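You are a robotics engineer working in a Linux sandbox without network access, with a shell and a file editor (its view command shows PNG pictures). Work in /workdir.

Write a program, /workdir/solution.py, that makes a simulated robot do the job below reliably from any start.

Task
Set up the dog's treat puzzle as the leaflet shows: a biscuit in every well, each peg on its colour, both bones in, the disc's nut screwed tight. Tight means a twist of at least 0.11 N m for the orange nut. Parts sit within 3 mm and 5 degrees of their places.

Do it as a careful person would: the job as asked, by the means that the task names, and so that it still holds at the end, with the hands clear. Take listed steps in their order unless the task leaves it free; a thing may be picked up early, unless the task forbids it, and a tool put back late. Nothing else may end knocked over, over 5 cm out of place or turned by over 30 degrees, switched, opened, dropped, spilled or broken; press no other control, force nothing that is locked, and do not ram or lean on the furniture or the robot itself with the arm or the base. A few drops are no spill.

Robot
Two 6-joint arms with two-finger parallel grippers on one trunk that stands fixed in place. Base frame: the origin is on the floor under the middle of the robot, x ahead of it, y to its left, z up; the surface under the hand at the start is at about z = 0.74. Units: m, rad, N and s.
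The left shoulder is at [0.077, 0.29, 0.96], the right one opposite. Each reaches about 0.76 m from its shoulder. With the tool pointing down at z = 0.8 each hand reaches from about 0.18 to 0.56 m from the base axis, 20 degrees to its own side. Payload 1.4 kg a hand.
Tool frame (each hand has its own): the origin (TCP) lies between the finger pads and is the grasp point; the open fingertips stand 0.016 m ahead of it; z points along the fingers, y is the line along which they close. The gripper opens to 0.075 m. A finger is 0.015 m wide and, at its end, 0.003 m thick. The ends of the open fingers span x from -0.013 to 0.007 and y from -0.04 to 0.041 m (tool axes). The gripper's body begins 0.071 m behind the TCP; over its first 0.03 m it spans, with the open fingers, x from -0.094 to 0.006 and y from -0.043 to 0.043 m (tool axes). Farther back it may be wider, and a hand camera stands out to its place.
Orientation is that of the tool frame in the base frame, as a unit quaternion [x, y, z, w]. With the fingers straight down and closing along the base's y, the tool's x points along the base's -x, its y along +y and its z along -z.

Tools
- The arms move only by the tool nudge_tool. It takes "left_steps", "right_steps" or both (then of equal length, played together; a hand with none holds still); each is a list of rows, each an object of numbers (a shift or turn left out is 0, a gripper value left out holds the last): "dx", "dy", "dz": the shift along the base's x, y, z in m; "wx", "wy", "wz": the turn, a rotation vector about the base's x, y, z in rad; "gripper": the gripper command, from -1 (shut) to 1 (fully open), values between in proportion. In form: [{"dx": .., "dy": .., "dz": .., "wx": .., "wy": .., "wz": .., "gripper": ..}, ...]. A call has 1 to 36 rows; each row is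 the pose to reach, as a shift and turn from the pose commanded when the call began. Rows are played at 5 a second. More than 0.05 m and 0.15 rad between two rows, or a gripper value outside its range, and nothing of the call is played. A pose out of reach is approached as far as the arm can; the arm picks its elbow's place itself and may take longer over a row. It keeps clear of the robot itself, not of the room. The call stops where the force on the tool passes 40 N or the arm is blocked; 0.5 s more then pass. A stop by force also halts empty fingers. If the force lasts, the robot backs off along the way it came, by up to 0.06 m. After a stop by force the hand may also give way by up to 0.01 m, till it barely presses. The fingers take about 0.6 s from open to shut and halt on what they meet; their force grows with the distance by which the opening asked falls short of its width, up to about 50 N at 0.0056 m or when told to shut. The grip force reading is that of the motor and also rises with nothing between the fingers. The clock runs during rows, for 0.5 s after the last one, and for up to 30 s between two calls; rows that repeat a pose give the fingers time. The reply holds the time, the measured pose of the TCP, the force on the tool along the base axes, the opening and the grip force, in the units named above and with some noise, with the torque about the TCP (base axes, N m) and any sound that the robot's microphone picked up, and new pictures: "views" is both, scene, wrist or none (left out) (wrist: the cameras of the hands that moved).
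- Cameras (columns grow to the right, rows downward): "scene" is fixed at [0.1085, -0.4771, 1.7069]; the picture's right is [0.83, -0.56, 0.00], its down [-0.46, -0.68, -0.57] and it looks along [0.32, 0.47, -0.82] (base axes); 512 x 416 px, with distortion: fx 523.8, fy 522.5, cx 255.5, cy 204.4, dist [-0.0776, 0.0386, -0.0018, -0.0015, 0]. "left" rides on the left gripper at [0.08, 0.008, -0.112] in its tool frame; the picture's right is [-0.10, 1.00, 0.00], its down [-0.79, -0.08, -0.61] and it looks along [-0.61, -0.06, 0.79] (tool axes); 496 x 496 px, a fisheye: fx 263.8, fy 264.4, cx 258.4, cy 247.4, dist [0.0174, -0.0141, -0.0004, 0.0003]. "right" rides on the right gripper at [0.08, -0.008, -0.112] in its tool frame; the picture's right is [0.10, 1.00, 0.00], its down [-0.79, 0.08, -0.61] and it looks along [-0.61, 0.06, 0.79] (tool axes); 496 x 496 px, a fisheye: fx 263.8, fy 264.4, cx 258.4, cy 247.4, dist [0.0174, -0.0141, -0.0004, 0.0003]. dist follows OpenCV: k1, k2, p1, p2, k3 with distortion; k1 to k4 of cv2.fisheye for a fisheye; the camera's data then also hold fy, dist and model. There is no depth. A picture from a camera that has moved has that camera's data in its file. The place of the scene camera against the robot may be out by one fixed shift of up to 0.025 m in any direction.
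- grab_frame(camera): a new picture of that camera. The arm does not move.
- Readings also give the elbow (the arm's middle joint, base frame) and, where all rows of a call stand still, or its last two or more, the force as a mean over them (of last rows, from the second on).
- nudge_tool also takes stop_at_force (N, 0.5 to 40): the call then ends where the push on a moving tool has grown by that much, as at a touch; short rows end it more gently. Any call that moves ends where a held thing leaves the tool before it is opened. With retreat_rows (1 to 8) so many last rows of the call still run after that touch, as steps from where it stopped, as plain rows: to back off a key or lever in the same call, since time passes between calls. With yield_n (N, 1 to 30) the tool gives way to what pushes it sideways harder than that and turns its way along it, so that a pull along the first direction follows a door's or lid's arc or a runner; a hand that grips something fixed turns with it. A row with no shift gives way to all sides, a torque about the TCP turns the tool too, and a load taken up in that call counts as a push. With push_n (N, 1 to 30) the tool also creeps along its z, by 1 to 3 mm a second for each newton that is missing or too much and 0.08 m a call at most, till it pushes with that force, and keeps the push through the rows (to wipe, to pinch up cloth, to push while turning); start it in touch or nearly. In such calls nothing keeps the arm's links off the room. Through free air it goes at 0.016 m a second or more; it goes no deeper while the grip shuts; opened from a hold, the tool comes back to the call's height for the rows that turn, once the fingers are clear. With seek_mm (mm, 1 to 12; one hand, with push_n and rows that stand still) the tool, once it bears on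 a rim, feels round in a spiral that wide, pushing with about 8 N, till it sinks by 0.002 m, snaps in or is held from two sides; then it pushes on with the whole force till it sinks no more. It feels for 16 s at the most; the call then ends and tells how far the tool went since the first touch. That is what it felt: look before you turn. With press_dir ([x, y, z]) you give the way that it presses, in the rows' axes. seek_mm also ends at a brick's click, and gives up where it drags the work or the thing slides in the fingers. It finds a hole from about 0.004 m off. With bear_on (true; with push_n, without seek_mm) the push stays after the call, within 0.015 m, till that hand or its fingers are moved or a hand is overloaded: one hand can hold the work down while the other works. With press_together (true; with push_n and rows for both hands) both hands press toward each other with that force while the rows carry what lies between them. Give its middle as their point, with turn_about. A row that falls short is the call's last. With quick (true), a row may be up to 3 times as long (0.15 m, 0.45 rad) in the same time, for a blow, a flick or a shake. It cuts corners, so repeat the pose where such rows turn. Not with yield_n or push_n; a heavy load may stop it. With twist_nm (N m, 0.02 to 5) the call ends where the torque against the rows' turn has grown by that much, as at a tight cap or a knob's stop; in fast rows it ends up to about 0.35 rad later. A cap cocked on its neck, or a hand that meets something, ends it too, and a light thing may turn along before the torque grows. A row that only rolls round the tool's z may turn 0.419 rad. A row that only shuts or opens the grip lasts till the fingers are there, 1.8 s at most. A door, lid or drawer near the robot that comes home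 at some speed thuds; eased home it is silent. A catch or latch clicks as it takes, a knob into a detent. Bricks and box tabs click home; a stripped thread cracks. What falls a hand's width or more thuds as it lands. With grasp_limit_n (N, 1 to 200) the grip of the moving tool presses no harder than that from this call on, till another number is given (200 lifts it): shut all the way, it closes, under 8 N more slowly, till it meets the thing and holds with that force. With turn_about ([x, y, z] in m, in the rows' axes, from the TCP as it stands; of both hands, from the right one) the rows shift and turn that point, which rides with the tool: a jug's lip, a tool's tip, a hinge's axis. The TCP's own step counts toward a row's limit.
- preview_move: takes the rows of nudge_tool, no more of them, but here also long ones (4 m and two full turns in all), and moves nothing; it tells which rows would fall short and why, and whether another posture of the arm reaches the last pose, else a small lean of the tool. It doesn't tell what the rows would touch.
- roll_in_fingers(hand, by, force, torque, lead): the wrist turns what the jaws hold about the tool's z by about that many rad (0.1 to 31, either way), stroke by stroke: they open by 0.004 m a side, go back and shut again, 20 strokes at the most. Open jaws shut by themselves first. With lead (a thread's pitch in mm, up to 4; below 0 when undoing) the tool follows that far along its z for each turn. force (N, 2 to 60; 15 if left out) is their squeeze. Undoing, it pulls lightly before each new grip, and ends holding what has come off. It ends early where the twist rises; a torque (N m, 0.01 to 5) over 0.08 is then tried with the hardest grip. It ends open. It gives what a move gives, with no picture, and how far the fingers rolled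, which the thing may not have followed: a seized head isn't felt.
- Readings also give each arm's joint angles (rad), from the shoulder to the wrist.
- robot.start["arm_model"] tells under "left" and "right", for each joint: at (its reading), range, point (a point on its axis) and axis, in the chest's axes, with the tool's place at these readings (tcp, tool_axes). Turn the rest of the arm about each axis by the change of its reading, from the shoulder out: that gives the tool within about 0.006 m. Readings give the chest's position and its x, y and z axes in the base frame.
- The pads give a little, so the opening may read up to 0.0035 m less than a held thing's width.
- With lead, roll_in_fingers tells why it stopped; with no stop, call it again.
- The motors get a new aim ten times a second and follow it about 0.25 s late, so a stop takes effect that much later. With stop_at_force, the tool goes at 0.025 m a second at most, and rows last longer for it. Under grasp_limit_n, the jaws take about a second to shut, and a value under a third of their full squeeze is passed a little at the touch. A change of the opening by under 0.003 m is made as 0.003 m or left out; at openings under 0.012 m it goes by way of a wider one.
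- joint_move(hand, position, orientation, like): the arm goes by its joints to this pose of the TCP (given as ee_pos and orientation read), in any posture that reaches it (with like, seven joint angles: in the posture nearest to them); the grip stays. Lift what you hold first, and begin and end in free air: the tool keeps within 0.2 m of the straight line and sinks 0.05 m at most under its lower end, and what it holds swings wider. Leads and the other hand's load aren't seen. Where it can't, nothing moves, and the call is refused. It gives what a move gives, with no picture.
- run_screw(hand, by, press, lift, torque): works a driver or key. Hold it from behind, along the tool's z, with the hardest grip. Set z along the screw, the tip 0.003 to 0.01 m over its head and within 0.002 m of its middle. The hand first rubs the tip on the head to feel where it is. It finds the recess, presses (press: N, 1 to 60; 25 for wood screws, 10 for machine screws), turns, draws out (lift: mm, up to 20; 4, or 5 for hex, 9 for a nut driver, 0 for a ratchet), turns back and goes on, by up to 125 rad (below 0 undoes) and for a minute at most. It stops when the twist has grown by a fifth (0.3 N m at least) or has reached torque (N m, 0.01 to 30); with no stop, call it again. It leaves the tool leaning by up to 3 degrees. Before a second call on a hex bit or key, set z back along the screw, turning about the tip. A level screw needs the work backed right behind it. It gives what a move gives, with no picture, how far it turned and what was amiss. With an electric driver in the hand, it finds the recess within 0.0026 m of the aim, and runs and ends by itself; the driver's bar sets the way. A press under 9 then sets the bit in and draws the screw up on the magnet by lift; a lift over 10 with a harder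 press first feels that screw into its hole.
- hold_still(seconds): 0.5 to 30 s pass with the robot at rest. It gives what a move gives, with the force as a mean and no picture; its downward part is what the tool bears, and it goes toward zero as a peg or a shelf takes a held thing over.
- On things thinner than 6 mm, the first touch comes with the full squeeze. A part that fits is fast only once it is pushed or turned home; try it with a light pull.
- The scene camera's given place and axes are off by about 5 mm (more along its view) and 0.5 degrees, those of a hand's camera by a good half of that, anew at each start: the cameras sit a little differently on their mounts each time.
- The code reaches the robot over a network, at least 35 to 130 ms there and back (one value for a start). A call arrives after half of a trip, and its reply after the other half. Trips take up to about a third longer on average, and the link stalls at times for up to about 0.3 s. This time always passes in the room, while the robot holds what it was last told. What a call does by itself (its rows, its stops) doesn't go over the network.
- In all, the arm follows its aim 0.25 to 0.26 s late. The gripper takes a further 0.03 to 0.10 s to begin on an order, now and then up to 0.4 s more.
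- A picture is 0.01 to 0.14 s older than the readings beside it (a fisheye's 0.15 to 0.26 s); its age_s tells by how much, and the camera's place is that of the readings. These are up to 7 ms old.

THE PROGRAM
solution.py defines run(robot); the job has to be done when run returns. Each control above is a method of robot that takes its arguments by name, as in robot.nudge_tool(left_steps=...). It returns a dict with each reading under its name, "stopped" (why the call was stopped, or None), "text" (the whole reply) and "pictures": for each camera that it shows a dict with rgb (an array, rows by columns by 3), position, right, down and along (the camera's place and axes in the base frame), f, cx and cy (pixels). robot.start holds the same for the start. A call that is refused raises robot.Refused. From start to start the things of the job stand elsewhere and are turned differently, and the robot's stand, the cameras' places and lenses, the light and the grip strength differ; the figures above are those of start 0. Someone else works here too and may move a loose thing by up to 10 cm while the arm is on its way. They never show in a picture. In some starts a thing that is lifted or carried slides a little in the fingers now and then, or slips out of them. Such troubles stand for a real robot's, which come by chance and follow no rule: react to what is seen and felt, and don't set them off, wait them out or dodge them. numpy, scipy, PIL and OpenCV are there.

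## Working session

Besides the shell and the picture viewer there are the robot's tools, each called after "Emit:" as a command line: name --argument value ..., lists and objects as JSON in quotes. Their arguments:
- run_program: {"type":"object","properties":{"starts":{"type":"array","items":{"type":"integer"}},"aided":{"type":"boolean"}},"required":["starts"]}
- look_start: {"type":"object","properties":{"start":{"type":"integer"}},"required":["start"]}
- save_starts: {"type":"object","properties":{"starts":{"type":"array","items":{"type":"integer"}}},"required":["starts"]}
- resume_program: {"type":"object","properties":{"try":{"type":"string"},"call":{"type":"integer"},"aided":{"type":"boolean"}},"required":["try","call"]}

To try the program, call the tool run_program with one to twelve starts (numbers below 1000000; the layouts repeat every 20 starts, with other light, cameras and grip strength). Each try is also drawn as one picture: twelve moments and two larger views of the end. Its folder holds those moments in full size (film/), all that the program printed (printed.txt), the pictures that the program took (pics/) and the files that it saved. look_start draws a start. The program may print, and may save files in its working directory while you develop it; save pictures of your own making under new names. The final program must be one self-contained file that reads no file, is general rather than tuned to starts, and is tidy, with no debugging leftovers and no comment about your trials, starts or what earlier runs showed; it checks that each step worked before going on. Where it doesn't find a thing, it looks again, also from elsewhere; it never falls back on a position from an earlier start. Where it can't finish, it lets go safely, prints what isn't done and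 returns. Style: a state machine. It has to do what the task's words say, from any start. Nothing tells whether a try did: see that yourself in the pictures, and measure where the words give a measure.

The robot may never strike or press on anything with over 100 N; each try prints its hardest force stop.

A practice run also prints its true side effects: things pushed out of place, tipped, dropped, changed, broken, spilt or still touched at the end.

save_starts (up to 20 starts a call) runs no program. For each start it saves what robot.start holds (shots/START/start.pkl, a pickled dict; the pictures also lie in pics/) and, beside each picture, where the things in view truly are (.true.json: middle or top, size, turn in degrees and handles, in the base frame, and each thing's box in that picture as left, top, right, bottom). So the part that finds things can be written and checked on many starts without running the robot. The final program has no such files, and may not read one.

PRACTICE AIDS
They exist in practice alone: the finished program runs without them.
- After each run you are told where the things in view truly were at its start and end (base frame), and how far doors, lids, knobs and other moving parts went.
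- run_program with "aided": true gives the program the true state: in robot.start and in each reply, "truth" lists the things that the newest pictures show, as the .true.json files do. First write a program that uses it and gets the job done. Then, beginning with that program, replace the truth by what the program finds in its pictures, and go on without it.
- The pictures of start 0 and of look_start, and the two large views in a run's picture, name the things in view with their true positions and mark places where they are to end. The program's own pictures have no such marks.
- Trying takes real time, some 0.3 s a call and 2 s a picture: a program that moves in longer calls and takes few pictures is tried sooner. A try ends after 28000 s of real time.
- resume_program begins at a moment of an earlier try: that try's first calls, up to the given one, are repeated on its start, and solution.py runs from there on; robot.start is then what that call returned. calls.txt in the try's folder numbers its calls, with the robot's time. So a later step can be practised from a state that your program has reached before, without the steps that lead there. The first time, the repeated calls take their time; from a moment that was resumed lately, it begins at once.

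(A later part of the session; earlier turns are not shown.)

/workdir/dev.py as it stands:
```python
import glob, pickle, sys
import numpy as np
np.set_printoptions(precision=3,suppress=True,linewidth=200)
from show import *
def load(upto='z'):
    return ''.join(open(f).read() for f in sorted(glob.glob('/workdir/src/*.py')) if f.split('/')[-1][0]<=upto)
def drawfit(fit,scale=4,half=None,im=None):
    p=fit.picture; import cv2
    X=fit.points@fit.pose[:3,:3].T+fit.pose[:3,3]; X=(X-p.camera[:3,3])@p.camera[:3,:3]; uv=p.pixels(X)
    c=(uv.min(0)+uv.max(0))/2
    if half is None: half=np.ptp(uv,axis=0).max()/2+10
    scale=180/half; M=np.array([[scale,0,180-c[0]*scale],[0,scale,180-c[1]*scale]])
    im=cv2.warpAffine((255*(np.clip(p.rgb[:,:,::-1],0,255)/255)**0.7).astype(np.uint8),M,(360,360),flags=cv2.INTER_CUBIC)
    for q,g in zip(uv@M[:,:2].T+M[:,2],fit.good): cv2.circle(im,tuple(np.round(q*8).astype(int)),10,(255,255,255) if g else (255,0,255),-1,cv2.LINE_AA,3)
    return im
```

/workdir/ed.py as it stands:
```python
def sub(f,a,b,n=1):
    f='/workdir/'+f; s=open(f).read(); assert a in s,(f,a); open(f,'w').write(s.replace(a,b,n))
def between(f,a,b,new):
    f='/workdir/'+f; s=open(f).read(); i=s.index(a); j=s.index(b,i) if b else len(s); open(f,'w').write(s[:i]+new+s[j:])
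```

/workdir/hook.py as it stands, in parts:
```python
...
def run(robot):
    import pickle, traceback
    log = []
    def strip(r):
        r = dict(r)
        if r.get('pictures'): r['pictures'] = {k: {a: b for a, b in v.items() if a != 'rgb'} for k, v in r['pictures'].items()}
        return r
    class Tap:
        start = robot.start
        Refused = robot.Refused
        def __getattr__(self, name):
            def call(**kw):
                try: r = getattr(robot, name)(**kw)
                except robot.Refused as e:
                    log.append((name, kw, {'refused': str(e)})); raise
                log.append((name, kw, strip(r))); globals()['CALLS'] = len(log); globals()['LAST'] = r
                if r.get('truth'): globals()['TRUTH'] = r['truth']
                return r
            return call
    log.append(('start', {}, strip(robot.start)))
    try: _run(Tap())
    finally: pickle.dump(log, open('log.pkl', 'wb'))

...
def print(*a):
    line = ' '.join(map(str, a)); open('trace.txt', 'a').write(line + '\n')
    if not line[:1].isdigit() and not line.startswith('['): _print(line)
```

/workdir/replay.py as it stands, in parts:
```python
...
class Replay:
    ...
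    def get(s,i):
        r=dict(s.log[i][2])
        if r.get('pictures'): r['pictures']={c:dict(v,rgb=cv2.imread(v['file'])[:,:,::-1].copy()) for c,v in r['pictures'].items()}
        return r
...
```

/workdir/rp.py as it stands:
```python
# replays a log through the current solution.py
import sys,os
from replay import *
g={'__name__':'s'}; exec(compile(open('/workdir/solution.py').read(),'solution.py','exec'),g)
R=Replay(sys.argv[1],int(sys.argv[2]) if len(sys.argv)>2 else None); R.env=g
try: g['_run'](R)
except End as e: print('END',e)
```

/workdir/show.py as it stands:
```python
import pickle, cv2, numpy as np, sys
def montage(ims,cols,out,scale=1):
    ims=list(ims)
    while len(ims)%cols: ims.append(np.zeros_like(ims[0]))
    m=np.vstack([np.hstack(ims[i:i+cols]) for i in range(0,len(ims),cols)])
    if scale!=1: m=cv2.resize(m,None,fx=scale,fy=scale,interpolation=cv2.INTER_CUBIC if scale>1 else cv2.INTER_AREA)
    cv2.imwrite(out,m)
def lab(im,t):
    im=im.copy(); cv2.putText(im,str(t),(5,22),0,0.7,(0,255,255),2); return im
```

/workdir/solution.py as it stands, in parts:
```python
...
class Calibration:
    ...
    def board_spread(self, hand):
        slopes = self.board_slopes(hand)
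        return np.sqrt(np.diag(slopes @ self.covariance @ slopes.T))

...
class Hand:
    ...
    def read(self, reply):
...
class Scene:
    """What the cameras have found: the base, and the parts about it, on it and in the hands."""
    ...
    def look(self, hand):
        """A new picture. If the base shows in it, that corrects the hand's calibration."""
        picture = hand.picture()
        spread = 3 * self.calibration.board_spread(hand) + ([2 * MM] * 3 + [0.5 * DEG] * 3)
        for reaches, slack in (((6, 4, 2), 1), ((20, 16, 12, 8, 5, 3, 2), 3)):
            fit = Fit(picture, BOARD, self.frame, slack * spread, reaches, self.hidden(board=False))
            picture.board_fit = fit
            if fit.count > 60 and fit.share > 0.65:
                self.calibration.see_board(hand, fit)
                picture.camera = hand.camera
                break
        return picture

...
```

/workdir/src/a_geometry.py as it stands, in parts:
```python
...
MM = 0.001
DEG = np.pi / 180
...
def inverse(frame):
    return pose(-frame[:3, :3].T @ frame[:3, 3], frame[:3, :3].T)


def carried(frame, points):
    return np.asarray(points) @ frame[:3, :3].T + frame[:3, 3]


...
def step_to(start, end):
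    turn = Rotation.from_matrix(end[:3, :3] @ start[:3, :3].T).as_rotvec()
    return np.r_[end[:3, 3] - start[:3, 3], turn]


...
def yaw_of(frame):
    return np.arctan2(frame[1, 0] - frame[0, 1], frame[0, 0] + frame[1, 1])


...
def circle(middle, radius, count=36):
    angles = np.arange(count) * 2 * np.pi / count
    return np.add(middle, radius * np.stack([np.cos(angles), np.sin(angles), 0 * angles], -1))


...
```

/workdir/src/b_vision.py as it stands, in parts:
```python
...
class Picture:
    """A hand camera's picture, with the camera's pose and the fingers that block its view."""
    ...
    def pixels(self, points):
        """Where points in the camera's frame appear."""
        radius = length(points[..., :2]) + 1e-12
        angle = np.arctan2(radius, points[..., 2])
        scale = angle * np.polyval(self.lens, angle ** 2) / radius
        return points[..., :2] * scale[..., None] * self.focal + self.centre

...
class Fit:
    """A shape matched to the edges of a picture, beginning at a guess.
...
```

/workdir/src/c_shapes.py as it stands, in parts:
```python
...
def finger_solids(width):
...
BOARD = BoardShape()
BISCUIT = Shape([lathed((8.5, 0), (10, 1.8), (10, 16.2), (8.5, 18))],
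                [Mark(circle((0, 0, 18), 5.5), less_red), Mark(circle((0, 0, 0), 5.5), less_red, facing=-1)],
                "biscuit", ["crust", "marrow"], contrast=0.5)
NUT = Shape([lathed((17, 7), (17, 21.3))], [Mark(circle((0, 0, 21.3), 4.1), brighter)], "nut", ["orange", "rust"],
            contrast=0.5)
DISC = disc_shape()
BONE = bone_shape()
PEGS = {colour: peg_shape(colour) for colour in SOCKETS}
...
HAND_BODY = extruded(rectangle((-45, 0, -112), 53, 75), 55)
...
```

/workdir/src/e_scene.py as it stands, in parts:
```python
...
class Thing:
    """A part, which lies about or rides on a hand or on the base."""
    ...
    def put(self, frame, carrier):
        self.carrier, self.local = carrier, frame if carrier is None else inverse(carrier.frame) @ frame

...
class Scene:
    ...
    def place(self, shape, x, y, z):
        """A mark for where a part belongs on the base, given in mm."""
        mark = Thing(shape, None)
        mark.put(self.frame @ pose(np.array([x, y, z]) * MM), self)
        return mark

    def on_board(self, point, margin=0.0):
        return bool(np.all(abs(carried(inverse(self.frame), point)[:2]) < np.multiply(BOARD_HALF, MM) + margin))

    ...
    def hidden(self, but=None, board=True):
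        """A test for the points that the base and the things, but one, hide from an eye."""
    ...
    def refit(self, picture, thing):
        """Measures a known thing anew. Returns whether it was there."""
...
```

```bash
cd /workdir && ls -l --time-style=full-iso runs/020_start*/film.png runs/020_start*/solution.py runs/019_start0/film.png | awk '{print $7,$9}'; for s in 4 5 6; do echo "== $s"; grep -v -e settle -e width -e state runs/020_start$s/trace.txt | grep -B5 -A3 Setback | cut -c1-150; done
```

```text
00:00:00.000000000 runs/019_start0/film.png
00:00:00.000000000 runs/020_start1/film.png
21:16:11.190683981 runs/020_start1/solution.py
00:00:00.000000000 runs/020_start2/film.png
21:15:53.272201049 runs/020_start2/solution.py
00:00:00.000000000 runs/020_start3/film.png
21:15:53.891853062 runs/020_start3/solution.py
00:00:00.000000000 runs/020_start4/film.png
21:15:53.747888811 runs/020_start4/solution.py
00:00:00.000000000 runs/020_start5/film.png
21:16:10.976842114 runs/020_start5/solution.py
00:00:00.000000000 runs/020_start6/film.png
21:15:53.276644899 runs/020_start6/solution.py
== 4
502 plan nut [670.7, -282.2, 748.6] right [22.0, 34.0, 23.0]
511 take nut [-2.5, -0.5, -9.5, 1.9, 12.2, -3.4] 0.91
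516 take nut [-0.4, -0.8, 1.3, 0.0, 2.3, 0.2] 0.88
520 load nut [6.2, 0.1, 23.6] 0.89 (0.85, 62)
523 load nut [6.2, 0.1, 23.6] 0.47 False
Setback at the nut on the stud: the nut has slipped
527 load nut [6.2, 0.1, 23.6] 0.26 False
Setback while setting down: the nut has slipped
532 plan nut [363.1, 0.8, 743.5] left [-45.0, 20.0, 70.0]
539 take nut [-0.6, -0.2, 1.0, 3.6, -6.1, -1.4] 0.9
543 load nut [2.5, -0.1, 24.1] 2.11 (1.0, 73)
== 5
140 load biscuit [3.1, -0.6, 25.1] 0.7 (0.65, 39)
140 bring biscuit [2.4, -0.2, -0.3, -6.0, -10.6, 3.9]
145 lower biscuit [0.1, 0.2, -0.4, 3.8, 2.3, 1.5] 0.01
150 well  [] (68, 110) 697 47 555 435
150 plan biscuit [459.4, -259.0, 747.5] right [6.0, 10.0, 39.0]
Setback at a biscuit in every well: the biscuit is not where it was
159 plan biscuit [457.0, -250.0, 749.4] right [7.0, 10.0, 37.0]
167 take biscuit [-0.7, -0.3, -1.8, 1.2, -0.1, -1.9] 1.0
171 load biscuit [2.5, 0.2, 24.1] 1.85 (1.0, 57)
--
391 well  [] (-30, -30) 541 52 161 47
391 plan disc [613.8, 398.4, 751.8] left [10.0, 18.0, -34.0]
401 take disc [-2.8, 0.3, -10.8, -0.7, 14.2, 4.7] 0.92
406 take disc [0.4, 0.9, 1.5, -1.1, -2.1, 3.8] 0.91
410 load disc [2.1, 0.1, 24.1] 1.33 (0.92, 380)
Setback at the disc on its stud: stopped in row 5 (left hand): the held thing left the tool; the commanded pose is now the measured one
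416 plan disc [595.8, 391.7, 753.2] left [10.0, 14.0, -34.0]
423 take disc [0.5, 1.4, -1.8, -2.7, -1.9, 5.9] 0.9
430 load disc [1.6, -0.1, 23.8] 0.85 (0.9, 367)
--
490 plan nut [674.8, -274.2, 749.4] right [2.0, 36.0, 42.0]
500 take nut [-0.8, -1.8, -7.8, -2.2, 8.4, -5.2] 0.93
505 take nut [-0.5, -1.7, -1.5, -2.5, 3.9, -1.2] 0.92
511 load nut [7.6, 0.1, 23.8] 0.63 (0.9, 65)
514 load nut [7.6, 0.1, 23.8] 0.78 False
Setback at the nut on the stud: the nut has slipped
518 load nut [7.6, 0.1, 23.8] 0.47 False
Setback while setting down: the nut has slipped
523 plan nut [364.2, -4.7, 742.2] left [-45.0, 12.0, 71.0]
530 take nut [-1.1, 1.5, -3.3, 7.8, 6.6, -2.8] 0.9
535 load nut [5.0, 0.1, 26.7] 2.34 (0.93, 76)
--
697 held nut [] 0.34 0.26
700 plan blue peg [480.7, 302.6, 749.0] left [0.0, 16.0, -11.0]
706 take blue peg [-0.1, -1.8, -0.6, -3.9, -3.6, -16.8] 0.87
713 load blue peg [6.7, -0.2, 40.3] 0.66 (0.88, 94)
716 load blue peg [9.5, 0.9, 36.4] 0.94 (0.65, 71)
Setback at each peg on its colour: the blue peg sits awry in the fingers
720 load blue peg [5.9, 0.3, 39.3] 3.74 (0.88, 93)
720 bring blue peg [-3.2, 1.8, 0.6, 45.4, 47.0, -1.2]
727 plan blue peg [366.9, -0.2, 743.9] left [-44.0, 18.0, 33.0]
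--
787 load yellow peg [7.2, 0.1, 38.5] 2.07 (0.7, 81)
787 bring yellow peg [0.8, -3.3, -3.0, 24.3, 26.7, -2.2]
791 load yellow peg [7.3, 0.3, 37.8] 0.47 (0.66, 77)
791 bring yellow peg [1.2, 0.5, -0.1, 5.9, 5.7, 2.8]
796 load yellow peg [7.3, 0.3, 37.8] 0.57 False
Setback at each peg on its colour: the yellow peg has slipped
800 load yellow peg [3.9, -0.1, 38.8] 5.52 (0.95, 104)
800 bring yellow peg [1.2, -2.1, 1.9, 67.6, 68.6, -1.3]
807 plan yellow peg [366.5, -2.8, 746.1] left [-45.0, 10.0, 32.0]
814 take yellow peg [0.0, 0.0, -5.2, -4.4, 2.3, 1.0] 0.87
820 load yellow peg [2.7, 0.1, 38.9] 6.58 (0.95, 94)
823 load yellow peg [2.7, 0.1, 38.9] 1.49 False
Setback at each peg on its colour: the yellow peg has slipped
827 load yellow peg [2.8, -0.1, 37.4] 1.22 (0.91, 95)
827 bring yellow peg [0.7, -1.4, 0.5, 21.1, -2.8, -2.5]
833 plan yellow peg [365.1, 1.2, 745.6] left [-44.0, 10.0, 32.0]
841 take yellow peg [-1.1, 1.6, -4.3, 7.9, 4.2, 0.2] 0.82
847 load yellow peg [4.3, 0.0, 40.1] 6.47 (0.98, 99)
850 load yellow peg [4.3, 0.0, 40.1] 0.42 False
Setback at each peg on its colour: the yellow peg has slipped
854 load yellow peg [4.5, 0.0, 38.7] 1.32 (0.94, 99)
854 bring yellow peg [-0.9, -1.9, -1.8, 19.1, 13.0, -0.7]
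860 plan yellow peg [369.4, -3.0, 745.8] left [-44.0, 10.0, 32.0]
--
883 load yellow peg [3.5, -0.3, 38.8] 1.53 (0.66, 65)
883 sink yellow peg [-0.9, -0.4, -3.2, -0.4, -26.8, -3.3] [-2.24, 0.62, 2.43]
886 load yellow peg [3.1, -0.5, 39.7] 0.28 (0.65, 69)
886 sink yellow peg [-1.8, 0.2, -1.8, 0.1, -4.9, 4.3] [1.55, -0.47, 3.51]
889 load yellow peg [3.1, -0.5, 39.7] 0.8 False
Setback at each peg on its colour: the yellow peg has slipped
893 load yellow peg [4.1, 0.0, 37.5] 2.02 (0.94, 103)
893 bring yellow peg [3.8, -4.8, -2.3, 11.1, 33.5, -9.1]
900 plan yellow peg [363.1, -2.7, 746.0] left [-45.0, 10.0, 33.0]
== 6
643 sink blue peg [0.0, 0.0, 1.4, -4.1, -31.9, -4.6] [0.93, 0.05, 1.62]
649 sits blue peg [-1.5, 0.6, 0.2, 2.9, 3.3, -0.2] 0.68
649 plan yellow peg [452.9, 434.1, 750.2] left [19.0, 10.0, -31.0]
657 take yellow peg [-0.9, 0.7, 0.2, 5.0, 2.5, -0.2] 0.84
661 load yellow peg [3.7, -0.1, 38.8] 3.58 (0.95, 102)
Setback at each peg on its colour: stopped in row 5 (left hand): the held thing left the tool; the commanded pose is now the measured one
667 plan yellow peg [451.0, 421.3, 750.2] left [17.0, 10.0, -30.0]
675 take yellow peg [-0.5, -0.2, -1.9, -4.8, -6.1, 3.5] 0.85
679 load yellow peg [4.0, -0.1, 40.1] 4.39 (0.99, 103)
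--
727 sink red peg [0.8, -0.8, -2.9, -9.2, 5.0, 4.4] [-2.11, 0.88, 2.85]
730 load red peg [5.6, 1.0, 37.7] 0.88 (0.67, 42)
730 sink red peg [1.3, -0.8, -2.9, -11.6, -10.0, 3.9] [-1.47, 0.55, 3.34]
733 load red peg [6.0, 1.0, 38.1] 2.06 (0.67, 41)
733 sink red peg [1.8, -1.0, -2.4, -20.7, -29.5, 3.8] [-2.7, 1.07, 3.55]
Setback at each peg on its colour: the red peg does not go in
737 load red peg [3.2, 0.1, 39.4] 4.38 (0.97, 103)
737 bring red peg [-3.5, 4.5, -1.9, 61.9, 44.9, 4.3]
745 plan red peg [367.5, -4.4, 744.8] left [-45.0, 10.0, 30.0]
--
815 sink bone [-2.9, 0.4, 0.2, 3.7, 12.2, 5.2] [0.75, 0.3, 0.14]
821 sits bone [2.9, 1.3, -2.1, -15.7, -10.1, -9.2] 0.96
824 sits bone [6.7, 3.6, -6.4, -12.1, -18.2, -12.0] 0.95
827 sits bone [3.2, 3.7, -3.8, 15.9, -8.0, 3.6] 0.92
830 sits bone [2.8, 0.8, -2.2, -6.6, 4.0, -3.2] 0.98
Setback at both bones in: the bone is not in its place
835 plan bone [591.7, -24.4, 771.7] right [-0.0, 34.0, 0.0]
843 take bone [-1.2, -1.3, -7.5, -1.2, 6.1, -1.0] 0.98
847 take bone [0.5, -0.5, -1.6, -0.3, 4.7, -0.4] 0.96
```

```bash
cd /workdir && cat ov.py vp.py replay.py; python3 ov.py 020_start3 60 556 559 563
```

```text
# ov.py run call...: replays a run with its own solution and overlays the last fits of each picture
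from dev import *
from replay import *
RUN=sys.argv[1]; want=list(map(int,sys.argv[3:])); half=int(sys.argv[2])
src=open('solution.py' if half<0 else f'runs/{RUN}/solution.py').read().split('_print = print')[0]; half=abs(half)
exec(src); trace=lambda *a:None; _p=print; print=lambda *a:None
R=Replay(RUN,max(want)+1); fits={}
oi=Fit.__init__
def init(s,p,shape,*a,**k):
    oi(s,p,shape,*a,**k)
    if s.share>0 and any(abs(R.i-w)<=1 for w in want): fits.setdefault(R.i,{})[shape.name,tuple(np.round(s.pose[:2,3]/0.03))]=(s,inverse(p.camera)@s.pose)
Fit.__init__=init
try: _run(R)
except (End,Setback) as e: _p(e)
ims=[]
for i,fs in fits.items():
    p=list(fs.values())[0][0].picture; sc=520/(2*half); M=np.array([[-sc,0,260+258*sc],[0,-sc,260+215*sc]])
    im=cv2.warpAffine((255*(np.clip(p.rgb[:,:,::-1],0,255)/255)**0.7).astype(np.uint8),M,(520,520),flags=cv2.INTER_CUBIC)
    for (n,_),(f,rel) in fs.items():
        _p(i,n or 'board',round(f.share,2),f.count)
        for q,g in zip(p.pixels(carried(rel,f.points))@M[:,:2].T+M[:,2],f.good): cv2.circle(im,tuple(np.round(q*8).astype(int)),11,((0,255,0) if n else (255,255,0)) if g else (255,0,255),-1,cv2.LINE_AA,3)
    ims.append(lab(im,i))
montage(ims,min(len(ims),3),'tmp/a.png')
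# vp.py run half cols call...: crops of the pictures near these calls
import sys
from show import *
from replay import *
R=Replay(sys.argv[1]); h=int(sys.argv[2]); ims=[]
for i in map(int,sys.argv[4:]):
    for j in (i-1,i,i-2,i+1,i+2,i+3):
        if j<len(R.log) and R.log[j][0]=='grab_frame':
            im=cv2.imread(list(R.log[j][2]['pictures'].values())[0]['file'])
            if h: im=im[225-h:225+h,258-h:258+h]
            ims.append(lab(cv2.resize((255*(im/255)**0.75).astype(np.uint8)[::-1,::-1],(320,320),interpolation=cv2.INTER_CUBIC),j)); break
montage(ims,int(sys.argv[3]),'tmp/a.png')
import pickle, glob, cv2
class End(BaseException): pass
class Replay:
    class Refused(Exception): pass
    def __init__(s,run,stop=None):
        s.log=pickle.load(open(f'/workdir/runs/{run}/log.pkl','rb')); s.i=0; s.stop=stop; s.env=None
        files={c:sorted(glob.glob(f'/workdir/runs/{run}/pics/*_{c}.png')) for c in('left','right','scene')}
        for n,kw,r in s.log:
            for c,v in (r.get('pictures') or {}).items(): v['file']=files[c].pop(0)
        s.start=s.get(0)
    def get(s,i):
        r=dict(s.log[i][2])
        if r.get('pictures'): r['pictures']={c:dict(v,rgb=cv2.imread(v['file'])[:,:,::-1].copy()) for c,v in r['pictures'].items()}
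        return r
    def __getattr__(s,name):
        def call(**kw):
            s.i+=1
            if s.i>=len(s.log) or (s.stop and s.i>s.stop): raise End('end')
            if s.log[s.i][0]!=name: raise End(f'diverged at {s.i}: {name} vs {s.log[s.i][0]}')
            if 'refused' in s.log[s.i][2]: raise s.Refused(s.log[s.i][2]['refused'])
            r=s.get(s.i)
            if s.env is not None:
                s.env['CALLS']=s.i+1; s.env['LAST']=r
                if r.get('truth'): s.env['TRUTH']=r['truth']
            return r
        return call
diverged at 104: hold_still vs nudge_toolTraceback (most recent call last):
  File "/workdir/ov.py", line 23, in <module>
    montage(ims,min(len(ims),3),'tmp/a.png')
    ~~~~~~~^^^^^^^^^^^^^^^^^^^^^^^^^^^^^^^^^
  File "/workdir/show.py", line 4, in montage
    while len(ims)%cols: ims.append(np.zeros_like(ims[0]))
          ~~~~~~~~^~~~~
ZeroDivisionError: integer modulo by zero
```

```bash
cd /workdir && cp runs/020_start3/solution.py tmp/s3.py && diff tmp/s3.py solution.py && rm -f trace.txt && python3 rp.py 020_start3 110 >/dev/null; diff <(head -50 trace.txt) <(head -50 runs/020_start3/trace.txt) | head -40; ls runs/020_start3/pics | head; ls runs/020_start3/pics | wc -l
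```

```text
9,14c9,14
< 84 load biscuit [6.1, 0.2, 24.7] 0.3 False
< 84 bring biscuit [-0.6, 1.7, -2.2, 0.5, 5.3, -0.2]
< 86 settle  [-0.5, 1.2, -0.9, 0.8, -1.6, 0.4] 2
< 90 settle  [0.7, -1.0, -1.0, 0.4, -1.2, -1.3] 2
< 90 lower biscuit [0.7, -1.0, -1.0, 0.4, -1.2, -1.3] 0.01
< 95 well  [] (52, -110) 697 0 697 671
---
> 84 load biscuit [5.5, 0.3, 25.8] 0.53 (0.7, 44)
> 84 bring biscuit [-1.3, 1.7, -1.9, 0.9, 9.2, -0.2]
> 87 settle  [-0.4, -0.1, -0.6, 0.9, 2.0, -1.2] 3
> 90 settle  [0.0, -1.0, -1.2, 0.8, 2.6, -1.2] 2
> 90 lower biscuit [-0.0, -1.0, -1.2, 0.8, 2.6, -1.2] 0.01
> 95 well  [] (52, -110) 697 63 697 559
16a17,32
> 100 settle  [0.9, -1.7, 1.7, 0.2, 0.1, -5.1] 2
> 103 take biscuit [-0.4, -1.8, 2.5, 0.3, -2.7, -3.7] 0.91
> 107 settle  [1.0, 0.7, 1.8, 1.5, -2.8, 0.6] 4
> 108 width biscuit [18.7]
> 111 load biscuit [0.5, -0.0, 22.2] 1.86 (0.96, 55)
> 114 load biscuit [1.2, -0.1, 21.0] 0.45 (0.91, 51)
> 114 bring biscuit [-1.6, 5.8, -4.8, -0.0, 7.9, 10.3]
> 116 settle  [-1.0, 0.8, -1.4, -0.7, -0.4, 1.9] 2
> 118 load biscuit [0.9, 0.1, 21.7] 0.26 (0.84, 47)
> 118 bring biscuit [-1.6, 0.4, -0.6, 2.2, -4.0, 1.7]
> 119 settle  [-0.5, 1.0, 2.8, 2.5, -5.3, 3.5] 1
> 120 settle  [-0.1, 0.8, -1.7, 0.5, -1.8, 2.2] 0
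> 120 lower biscuit [-0.1, 0.8, -1.7, 0.5, -1.8, 2.2] 0.01
> 125 well  [] (-52, -110) 697 58 697 398
> 125 state  [] BISCUITS
> 125 plan biscuit [440.9, -200.4, 747.1] left [-53.0, 36.0, 42.0]
18c34,50
< 103 state  [] BISCUITS
---
> 134 state  [] BISCUITS
> 134 plan biscuit [432.8, -202.9, 753.9] left [-53.0, 36.0, 42.0]
> 139 settle  [-0.1, -1.1, 1.9, -3.9, -4.4, -3.1] 2
> 142 take biscuit [-0.3, 0.1, -5.5, 2.8, 1.8, -2.0] 0.88
> 145 settle  [0.1, -0.6, 0.5, 0.3, 0.7, 0.9] 3
> 146 width biscuit [19.1]
000_left.json
000_left.png
000_right.json
000_right.png
000_scene.json
000_scene.png
003_left.json
003_left.png
007_left.json
007_left.png
398
```

```bash
cd /workdir && python3 - <<'E'
import pickle,glob,os
for run in ['020_start3','020_start5','020_start1']:
    log=pickle.load(open(f'runs/{run}/log.pkl','rb'))
    calls=[i for i,l in enumerate(log) if l[0]=='grab_frame']
    files=sorted(int(os.path.basename(f).split('_')[0]) for f in glob.glob(f'runs/{run}/pics/*.png'))
    print(len(calls),len(files)); print(calls[:30]); print(files[:33]); print(calls[-5:],files[-5:]); print('missing',sorted(set(calls)-set(files)))
E
du -sh runs; df -h /workdir | tail -1
```

```text
196 199
[3, 6, 9, 12, 15, 18, 21, 24, 27, 30, 33, 37, 40, 43, 46, 49, 52, 55, 58, 61, 64, 67, 70, 74, 80, 83, 94, 97, 102, 110]
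[0, 0, 0, 3, 7, 10, 14, 17, 21, 25, 28, 32, 36, 39, 45, 49, 52, 56, 59, 63, 67, 70, 74, 78, 81, 85, 90, 97, 100, 113, 117, 122, 132]
[952, 956, 959, 962, 968] [1013, 1017, 1020, 1023, 1030]
missing [6, 9, 12, 15, 18, 24, 27, 30, 33, 37, 40, 43, 46, 55, 58, 61, 64, 80, 83, 94, 102, 110, 124, 128, 133, 136, 141, 148, 151, 156, 165, 169, 173, 177, 180, 186, 190, 195, 202, 205, 216, 220, 224, 229, 232, 242, 247, 253, 256, 271, 275, 281, 284, 290, 294, 299, 305, 308, 312, 320, 324, 336, 349, 358, 364, 367, 372, 380, 383, 389, 393, 396, 401, 414, 419, 430, 441, 444, 447, 450, 453, 457, 465, 468, 471, 477, 480, 486, 489, 495, 498, 501, 507, 520, 523, 526, 536, 540, 545, 551, 558, 562, 567, 571, 580, 583, 587, 599, 604, 659, 677, 701, 719, 723, 728, 731, 736, 742, 745, 750, 754, 758, 761, 764, 767, 771, 777, 787, 795, 798, 804, 807, 810, 813, 820, 826, 834, 837, 843, 847, 852, 861, 864, 876, 891, 894, 899, 913, 920, 926, 930, 933, 942, 947, 952, 956, 968]
211 214
[3, 6, 9, 12, 15, 18, 21, 24, 27, 30, 33, 37, 40, 43, 46, 49, 52, 55, 58, 61, 64, 67, 70, 74, 80, 83, 91, 94, 99, 104]
[0, 0, 0, 3, 7, 10, 14, 18, 22, 26, 29, 33, 37, 40, 46, 50, 53, 57, 60, 64, 68, 71, 75, 79, 82, 86, 91, 98, 101, 111, 115, 120, 126]
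[1038, 1043, 1049, 1052, 1055] [1101, 1106, 1112, 1115, 1118]
missing [6, 9, 12, 15, 21, 24, 27, 30, 43, 49, 52, 55, 58, 61, 67, 70, 74, 80, 83, 94, 99, 104, 107, 114, 118, 123, 127, 131, 134, 139, 166, 170, 173, 182, 186, 189, 195, 198, 210, 220, 224, 227, 234, 238, 243, 248, 251, 262, 266, 271, 278, 281, 287, 291, 294, 303, 308, 316, 324, 328, 339, 342, 345, 352, 365, 368, 371, 375, 378, 390, 394, 405, 418, 429, 432, 440, 443, 449, 452, 460, 471, 474, 478, 489, 493, 504, 510, 513, 517, 529, 534, 545, 554, 564, 573, 600, 620, 638, 657, 675, 682, 702, 705, 715, 719, 726, 729, 733, 739, 742, 746, 750, 758, 761, 767, 770, 773, 777, 790, 795, 799, 806, 809, 813, 822, 826, 832, 840, 846, 853, 859, 862, 871, 874, 882, 888, 892, 899, 902, 907, 911, 916, 924, 937, 940, 943, 946, 952, 955, 958, 961, 964, 974, 991, 1000, 1006, 1009, 1012, 1018, 1021, 1035, 1038, 1043, 1049, 1052, 1055]
161 164
[3, 6, 9, 12, 15, 18, 21, 24, 27, 30, 33, 37, 40, 43, 46, 49, 52, 55, 58, 61, 64, 67, 70, 74, 80, 83, 91, 94, 98, 102]
[0, 0, 0, 3, 7, 10, 14, 17, 21, 25, 28, 32, 36, 39, 45, 49, 52, 56, 59, 63, 67, 70, 74, 78, 81, 85, 90, 97, 100, 110, 114, 118, 123]
[791, 794, 797, 800, 806] [848, 851, 854, 857, 863]
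missing [6, 9, 12, 15, 18, 24, 27, 30, 33, 37, 40, 43, 46, 55, 58, 61, 64, 80, 83, 91, 94, 98, 102, 105, 117, 120, 125, 129, 132, 138, 142, 147, 151, 155, 158, 170, 182, 185, 191, 195, 200, 205, 219, 223, 231, 234, 242, 246, 249, 253, 256, 269, 273, 284, 296, 300, 309, 319, 323, 326, 332, 335, 346, 349, 353, 359, 362, 371, 374, 386, 389, 393, 399, 407, 423, 427, 433, 439, 444, 456, 465, 469, 473, 476, 482, 486, 492, 498, 509, 518, 523, 542, 562, 580, 598, 616, 622, 639, 642, 646, 649, 654, 657, 663, 666, 670, 676, 679, 687, 690, 696, 699, 704, 719, 726, 729, 732, 735, 749, 753, 756, 760, 769, 772, 778, 782, 785, 794, 800, 806]
1.1G	runs
/dev/vda        252G  2.5G   79G   4% /
```

```bash
cd /workdir && sed -i "s|sorted(glob.glob(f'/workdir/runs/{run}/pics/\*_{c}.png'))|sorted(glob.glob(f'/workdir/runs/{run}/pics/*_{c}.png'),key=lambda f:int(f.split('/')[-1].split('_')[0]))|" replay.py && time python3 ov.py 020_start3 60 556 559 563 && python3 vp.py 020_start3 70 3 556 559 563
```

```text
end
555 nut 0.84 64
558 board 0.84 61
558 nut 0.79 61
562 board 0.84 61
562 nut 0.78 60
real	2m36.021s
user	2m33.690s
sys	0m0.494s
```

View /workdir/tmp/a.png

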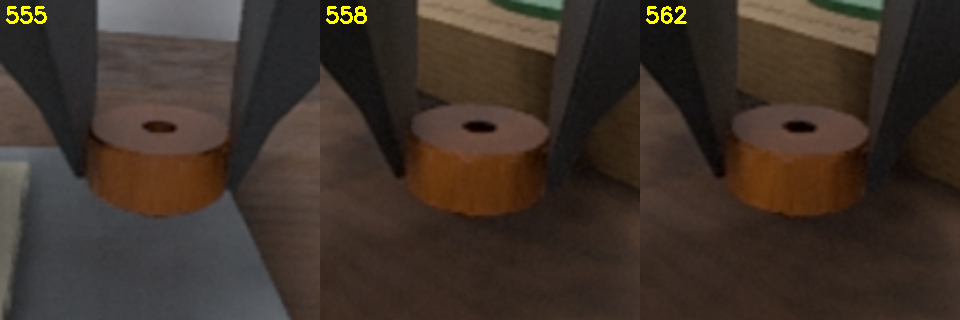

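```bash
cd /workdir && cat dev.py show.py && cat >> hook.py <<'E'

SNAPS = []
def _snap(scene, picture, hand):
    return dict(call=globals().get('CALLS', 0) - 1, side=hand.side, camera=picture.camera, gains=hand.gains, mount=hand.mount, width=hand.width, tool=hand.tool, angles=hand.angles,
                board=scene.frame, spread=scene.calibration.board_spread(hand), refits=[],
                things=[(t.shape.name, t.pose, None if t.carrier is None else 'board' if t.carrier is scene else 'hand') for t in scene.things])
_look, _refit = Scene.look, Scene.refit
def _look2(self, hand):
    before = hand.camera
    picture = _look(self, hand)
    SNAPS.append(_snap(self, picture, hand)); f = getattr(picture, 'board_fit', None)
    SNAPS[-1].update(before=before, board_fit=f and (f.share, f.count))
    return picture
def _refit2(self, picture, thing, *a, **k):
    import sys
    guess, index = thing.pose, self.things.index(thing) if thing in self.things else -1
    seen = _refit(self, picture, thing, *a, **k)
    if SNAPS: SNAPS[-1]['refits'].append(dict(by=sys._getframe(1).f_code.co_name, name=thing.shape.name, index=index, guess=guess, pose=thing.pose, seen=bool(seen), carrier=None if thing.carrier is None else 'board' if thing.carrier is self else 'hand'))
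    return seen
Scene.look, Scene.refit = _look2, _refit2
E
python3 - <<'E'
from ed import *
sub('hook.py',"    finally: pickle.dump(log, open('log.pkl', 'wb'))","    finally: pickle.dump(log, open('log.pkl', 'wb')); pickle.dump(SNAPS, open('snaps.pkl', 'wb'))")
E
cat > snap.py <<'E'
# snap.py run: replays a run with its own solution and stores the snapshots
import sys,os
from replay import *
run=sys.argv[1]; h=open('/workdir/hook.py').read()
g={'__name__':'s'}; exec(open(f'/workdir/runs/{run}/solution.py').read().split('_print = print')[0]+'\ntrace=lambda *a:None\n'+h[h.index('SNAPS = []'):],g)
R=Replay(run); R.env=g
try: g['_run'](R)
except End as e: print('END',e)
print(run,R.i,len(R.log)); pickle.dump(g['SNAPS'],open(f'/workdir/runs/{run}/snaps.pkl','wb'))
E
export OMP_NUM_THREADS=1 OPENBLAS_NUM_THREADS=1; time (printf '%s\n' 020_start3 020_start5 020_start6 020_start4 | xargs -P2 -n1 python3 snap.py 2>&1 | grep -v Setback)
```

```text
import glob, pickle, sys
import numpy as np
np.set_printoptions(precision=3,suppress=True,linewidth=200)
from show import *
def load(upto='z'):
    return ''.join(open(f).read() for f in sorted(glob.glob('/workdir/src/*.py')) if f.split('/')[-1][0]<=upto)
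def drawfit(fit,scale=4,half=None,im=None):
    p=fit.picture; import cv2
    X=fit.points@fit.pose[:3,:3].T+fit.pose[:3,3]; X=(X-p.camera[:3,3])@p.camera[:3,:3]; uv=p.pixels(X)
    c=(uv.min(0)+uv.max(0))/2
    if half is None: half=np.ptp(uv,axis=0).max()/2+10
    scale=180/half; M=np.array([[scale,0,180-c[0]*scale],[0,scale,180-c[1]*scale]])
    im=cv2.warpAffine((255*(np.clip(p.rgb[:,:,::-1],0,255)/255)**0.7).astype(np.uint8),M,(360,360),flags=cv2.INTER_CUBIC)
    for q,g in zip(uv@M[:,:2].T+M[:,2],fit.good): cv2.circle(im,tuple(np.round(q*8).astype(int)),10,(255,255,255) if g else (255,0,255),-1,cv2.LINE_AA,3)
    return im
import pickle, cv2, numpy as np, sys
def montage(ims,cols,out,scale=1):
    ims=list(ims)
    while len(ims)%cols: ims.append(np.zeros_like(ims[0]))
    m=np.vstack([np.hstack(ims[i:i+cols]) for i in range(0,len(ims),cols)])
    if scale!=1: m=cv2.resize(m,None,fx=scale,fy=scale,interpolation=cv2.INTER_CUBIC if scale>1 else cv2.INTER_AREA)
    cv2.imwrite(out,m)
def lab(im,t):
    im=im.copy(); cv2.putText(im,str(t),(5,22),0,0.7,(0,255,255),2); return im
020_start3 969 970
020_start5 1056 1057
020_start6 907 908
020_start4 863 864
real	7m13.660s
user	13m10.185s
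sys	0m2.298s
```

```bash
cd /workdir && cat > ds.py <<'E'
# snapshots as scenes and pictures, with the current src
from dev import *
from replay import Replay
exec(load('f')); trace=lambda *a:None
SHAPES={s.name:s for s in (BISCUIT,NUT,DISC,BONE,*PEGS.values())}
class FakeHand:
    def __init__(s,tool): s.tool=s.frame=tool
_R={}
def snaps(run):
    out=pickle.load(open(f'/workdir/runs/{run}/snaps.pkl','rb'))
    for s in out: s['run']=run
    return out
def build(s):
    R=_R.get(s['run']) or _R.setdefault(s['run'],Replay(s['run']))
    data=R.get(s['call'])['pictures'][s['side']]
    p=Picture(data,s['camera'],s['gains'],[(s['mount'],x) for x in (*finger_solids(s['width']),HAND_BODY)])
    sc=Scene(); sc.calibration.values[-4:]=np.r_[s['board'][:3,3],yaw_of(s['board'])]; h=FakeHand(s['tool'])
    for n,P,c in s['things']:
        t=Thing(SHAPES[n],None); t.put(P,{None:None,'board':sc,'hand':h}[c]); sc.things.append(t)
    return sc,p,h
def tile(p,fits,centre,half,label='',size=400):
    c=p.pixels(carried(inverse(p.camera),centre)); k=size/(2*half); M=np.array([[-k,0,size/2+c[0]*k],[0,-k,size/2+c[1]*k]])
    im=cv2.warpAffine((255*(np.clip(p.rgb[:,:,::-1],0,255)/255)**0.7).astype(np.uint8),M,(size,size),flags=cv2.INTER_CUBIC)
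    for f in fits:
        if f is None or not f.share: continue
        for q,g in zip(p.pixels(carried(inverse(p.camera)@f.pose,f.points))@M[:,:2].T+M[:,2],f.good):
            cv2.circle(im,tuple(np.round(q*8).astype(int)),10,((0,255,0) if f.shape.name else (255,255,0)) if g else (255,0,255),-1,cv2.LINE_AA,3)
    return lab(im,label)
E
cat > u1.py <<'E'
from ds import *
ims=[]
for s in snaps('020_start3'):
    if 884<=s['call']<=900:
        sc,p,h=build(s); print(s['call'],s['side'],s['board_fit'],(s['spread']*1000).round(1),(1000*step_to(s['before'],s['camera'])).round(1))
        t=[t for t in sc.things if t.shape is BONE and sc.on_board(t.middle)][-1]
        b=Fit(p,BOARD,sc.frame,[2*MM]*3+[0.5*DEG]*3,(4,2),sc.hidden(board=False))
        t.put(sc.place(BONE,52,-110,-6).pose,sc); g=t.pose
        f0=Fit(p,BONE,g,[1e-6]*6,(2,),sc.hidden(t))
        sc.refit(p,t); print('  ',(1000*step_to(g,t.pose)).round(1),t.fit.share,t.fit.count,t.fit.swell,f0.share)
        ims.append(tile(p,[b,f0],t.middle,60,s['call'],420))
montage(ims,3,'tmp/a.png')
E
python3 u1.py
```

```text
885 right (0.921875, 236) [0.2 0.2 0.2 1.  1.2 1.1] [ 0.3  0.   0.3  1.6 -2.9 -0.2]
   [  2.7   1.4  -2.  -16.9 -10.4  -7.1] 0.9736842105263158 74 0.013982911093242439 0.8888888888888888
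888 right (0.8952380952380953, 282) [0.2 0.2 0.2 0.9 1.1 0.9] [ 0.1 -0.1 -0.2 -0.2 -0.3  0.1]
   [  6.2   3.6  -6.2  -7.8 -22.5 -10.5] 0.953125 122 -0.22746968466376213 0.9142857142857143
891 right (0.9095354523227384, 372) [0.2 0.2 0.2 0.9 1.1 0.9] [-0.3 -0.  -0.  -1.4  2.1 -1.4]
   [ 2.7  3.2 -3.3 10.1  1.9  1.7] 0.9054054054054054 67 0.010305128984722006 0.6052631578947368
894 right (0.8705882352941177, 222) [0.2 0.2 0.3 1.1 1.6 1.1] [ 0.3  0.5  0.4  3.  -5.   1. ]
   [ 2.8  0.7 -2.2 -9.1 10.5 -1. ] 0.9834710743801653 119 0.013952211865192186 0.5619834710743802
899 right (0.8677685950413223, 210) [0.2 0.2 0.3 1.  1.5 1. ] [-0.1  0.1 -0.3  0.3 -1.4  0.8]
   [ 2.9  0.9 -2.7 -2.6 -1.3 -0.7] 0.9893617021276596 93 -0.00828212689112448 0.55
```

View /workdir/tmp/a.png

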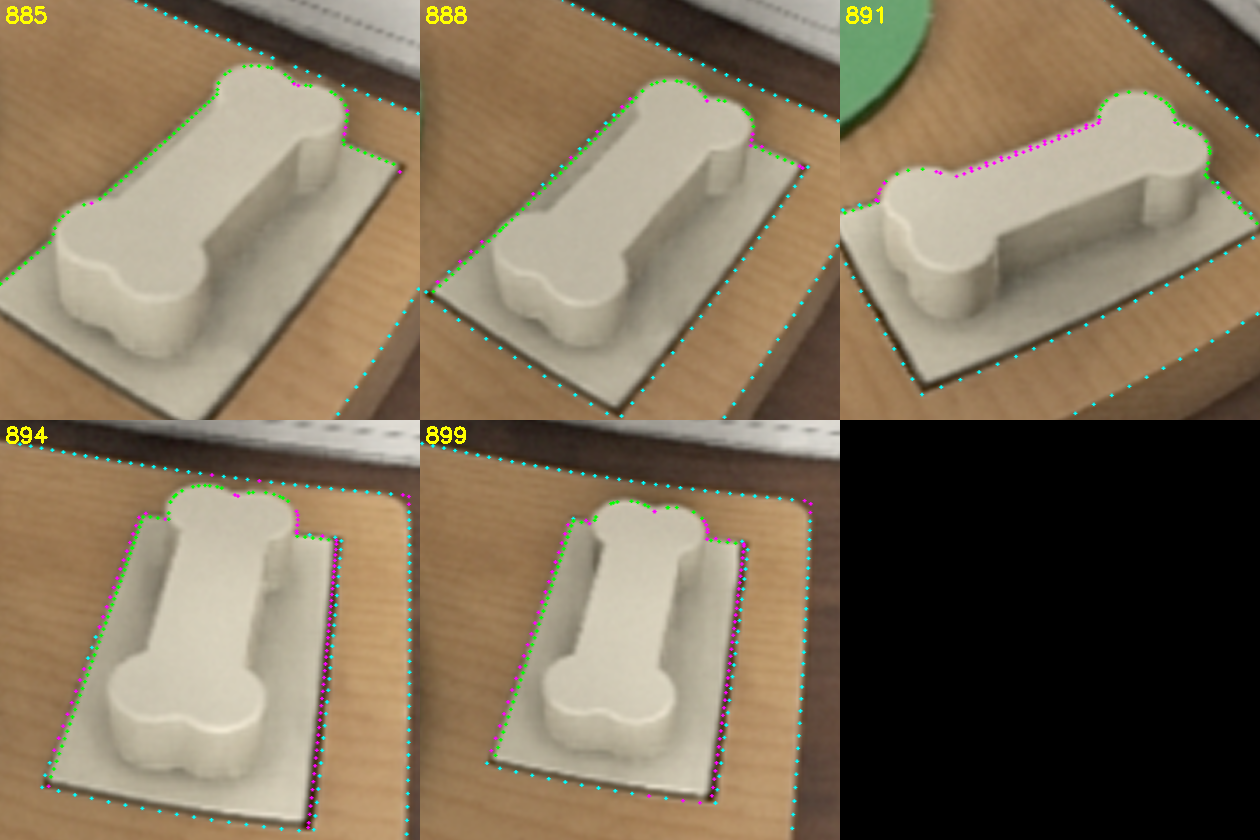

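```bash
cd /workdir && cat > u2.py <<'E'
from ds import *
ims=[]
for run,calls in (('020_start5',(712,715,786,790,795,822,882,888)),('020_start6',(648,726,732,736))):
  for s in snaps(run):
    if s['call'] in calls:
        sc,p,h=build(s); r=s['refits'][0]; t=sc.things[r['index']]
        f=Fit(p,t.shape,r['pose'],[1e-6]*6,(2,),sc.hidden(t))
        print(s['call'],r['by'],r['seen'],s['board_fit'],round(f.share,2))
        ims.append(tile(p,[f],t.middle,62,s['call'],330))
montage(ims,4,'tmp/a.png')
E
python3 u2.py
```

```text
712 check_load True (0.8175182481751825, 224) 0.88
715 check_load True (0.8963133640552995, 389) 0.64
786 check_load True (0.9012797074954296, 493) 0.7
790 check_load True (0.9220532319391636, 485) 0.67
795 check_load False (0.9118279569892473, 424) 0.46
822 check_load False (0.9109311740890689, 450) 0.18
882 check_load True (0.9144736842105263, 417) 0.67
888 check_load False (0.9048672566371682, 409) 0.53
648 sits True (0.9207459207459208, 395) 0.67
726 check_load True (0.9161290322580645, 284) 0.68
732 check_load True (0.8952380952380953, 282) 0.67
736 check_load True (0.9382716049382716, 76) 0.97
```

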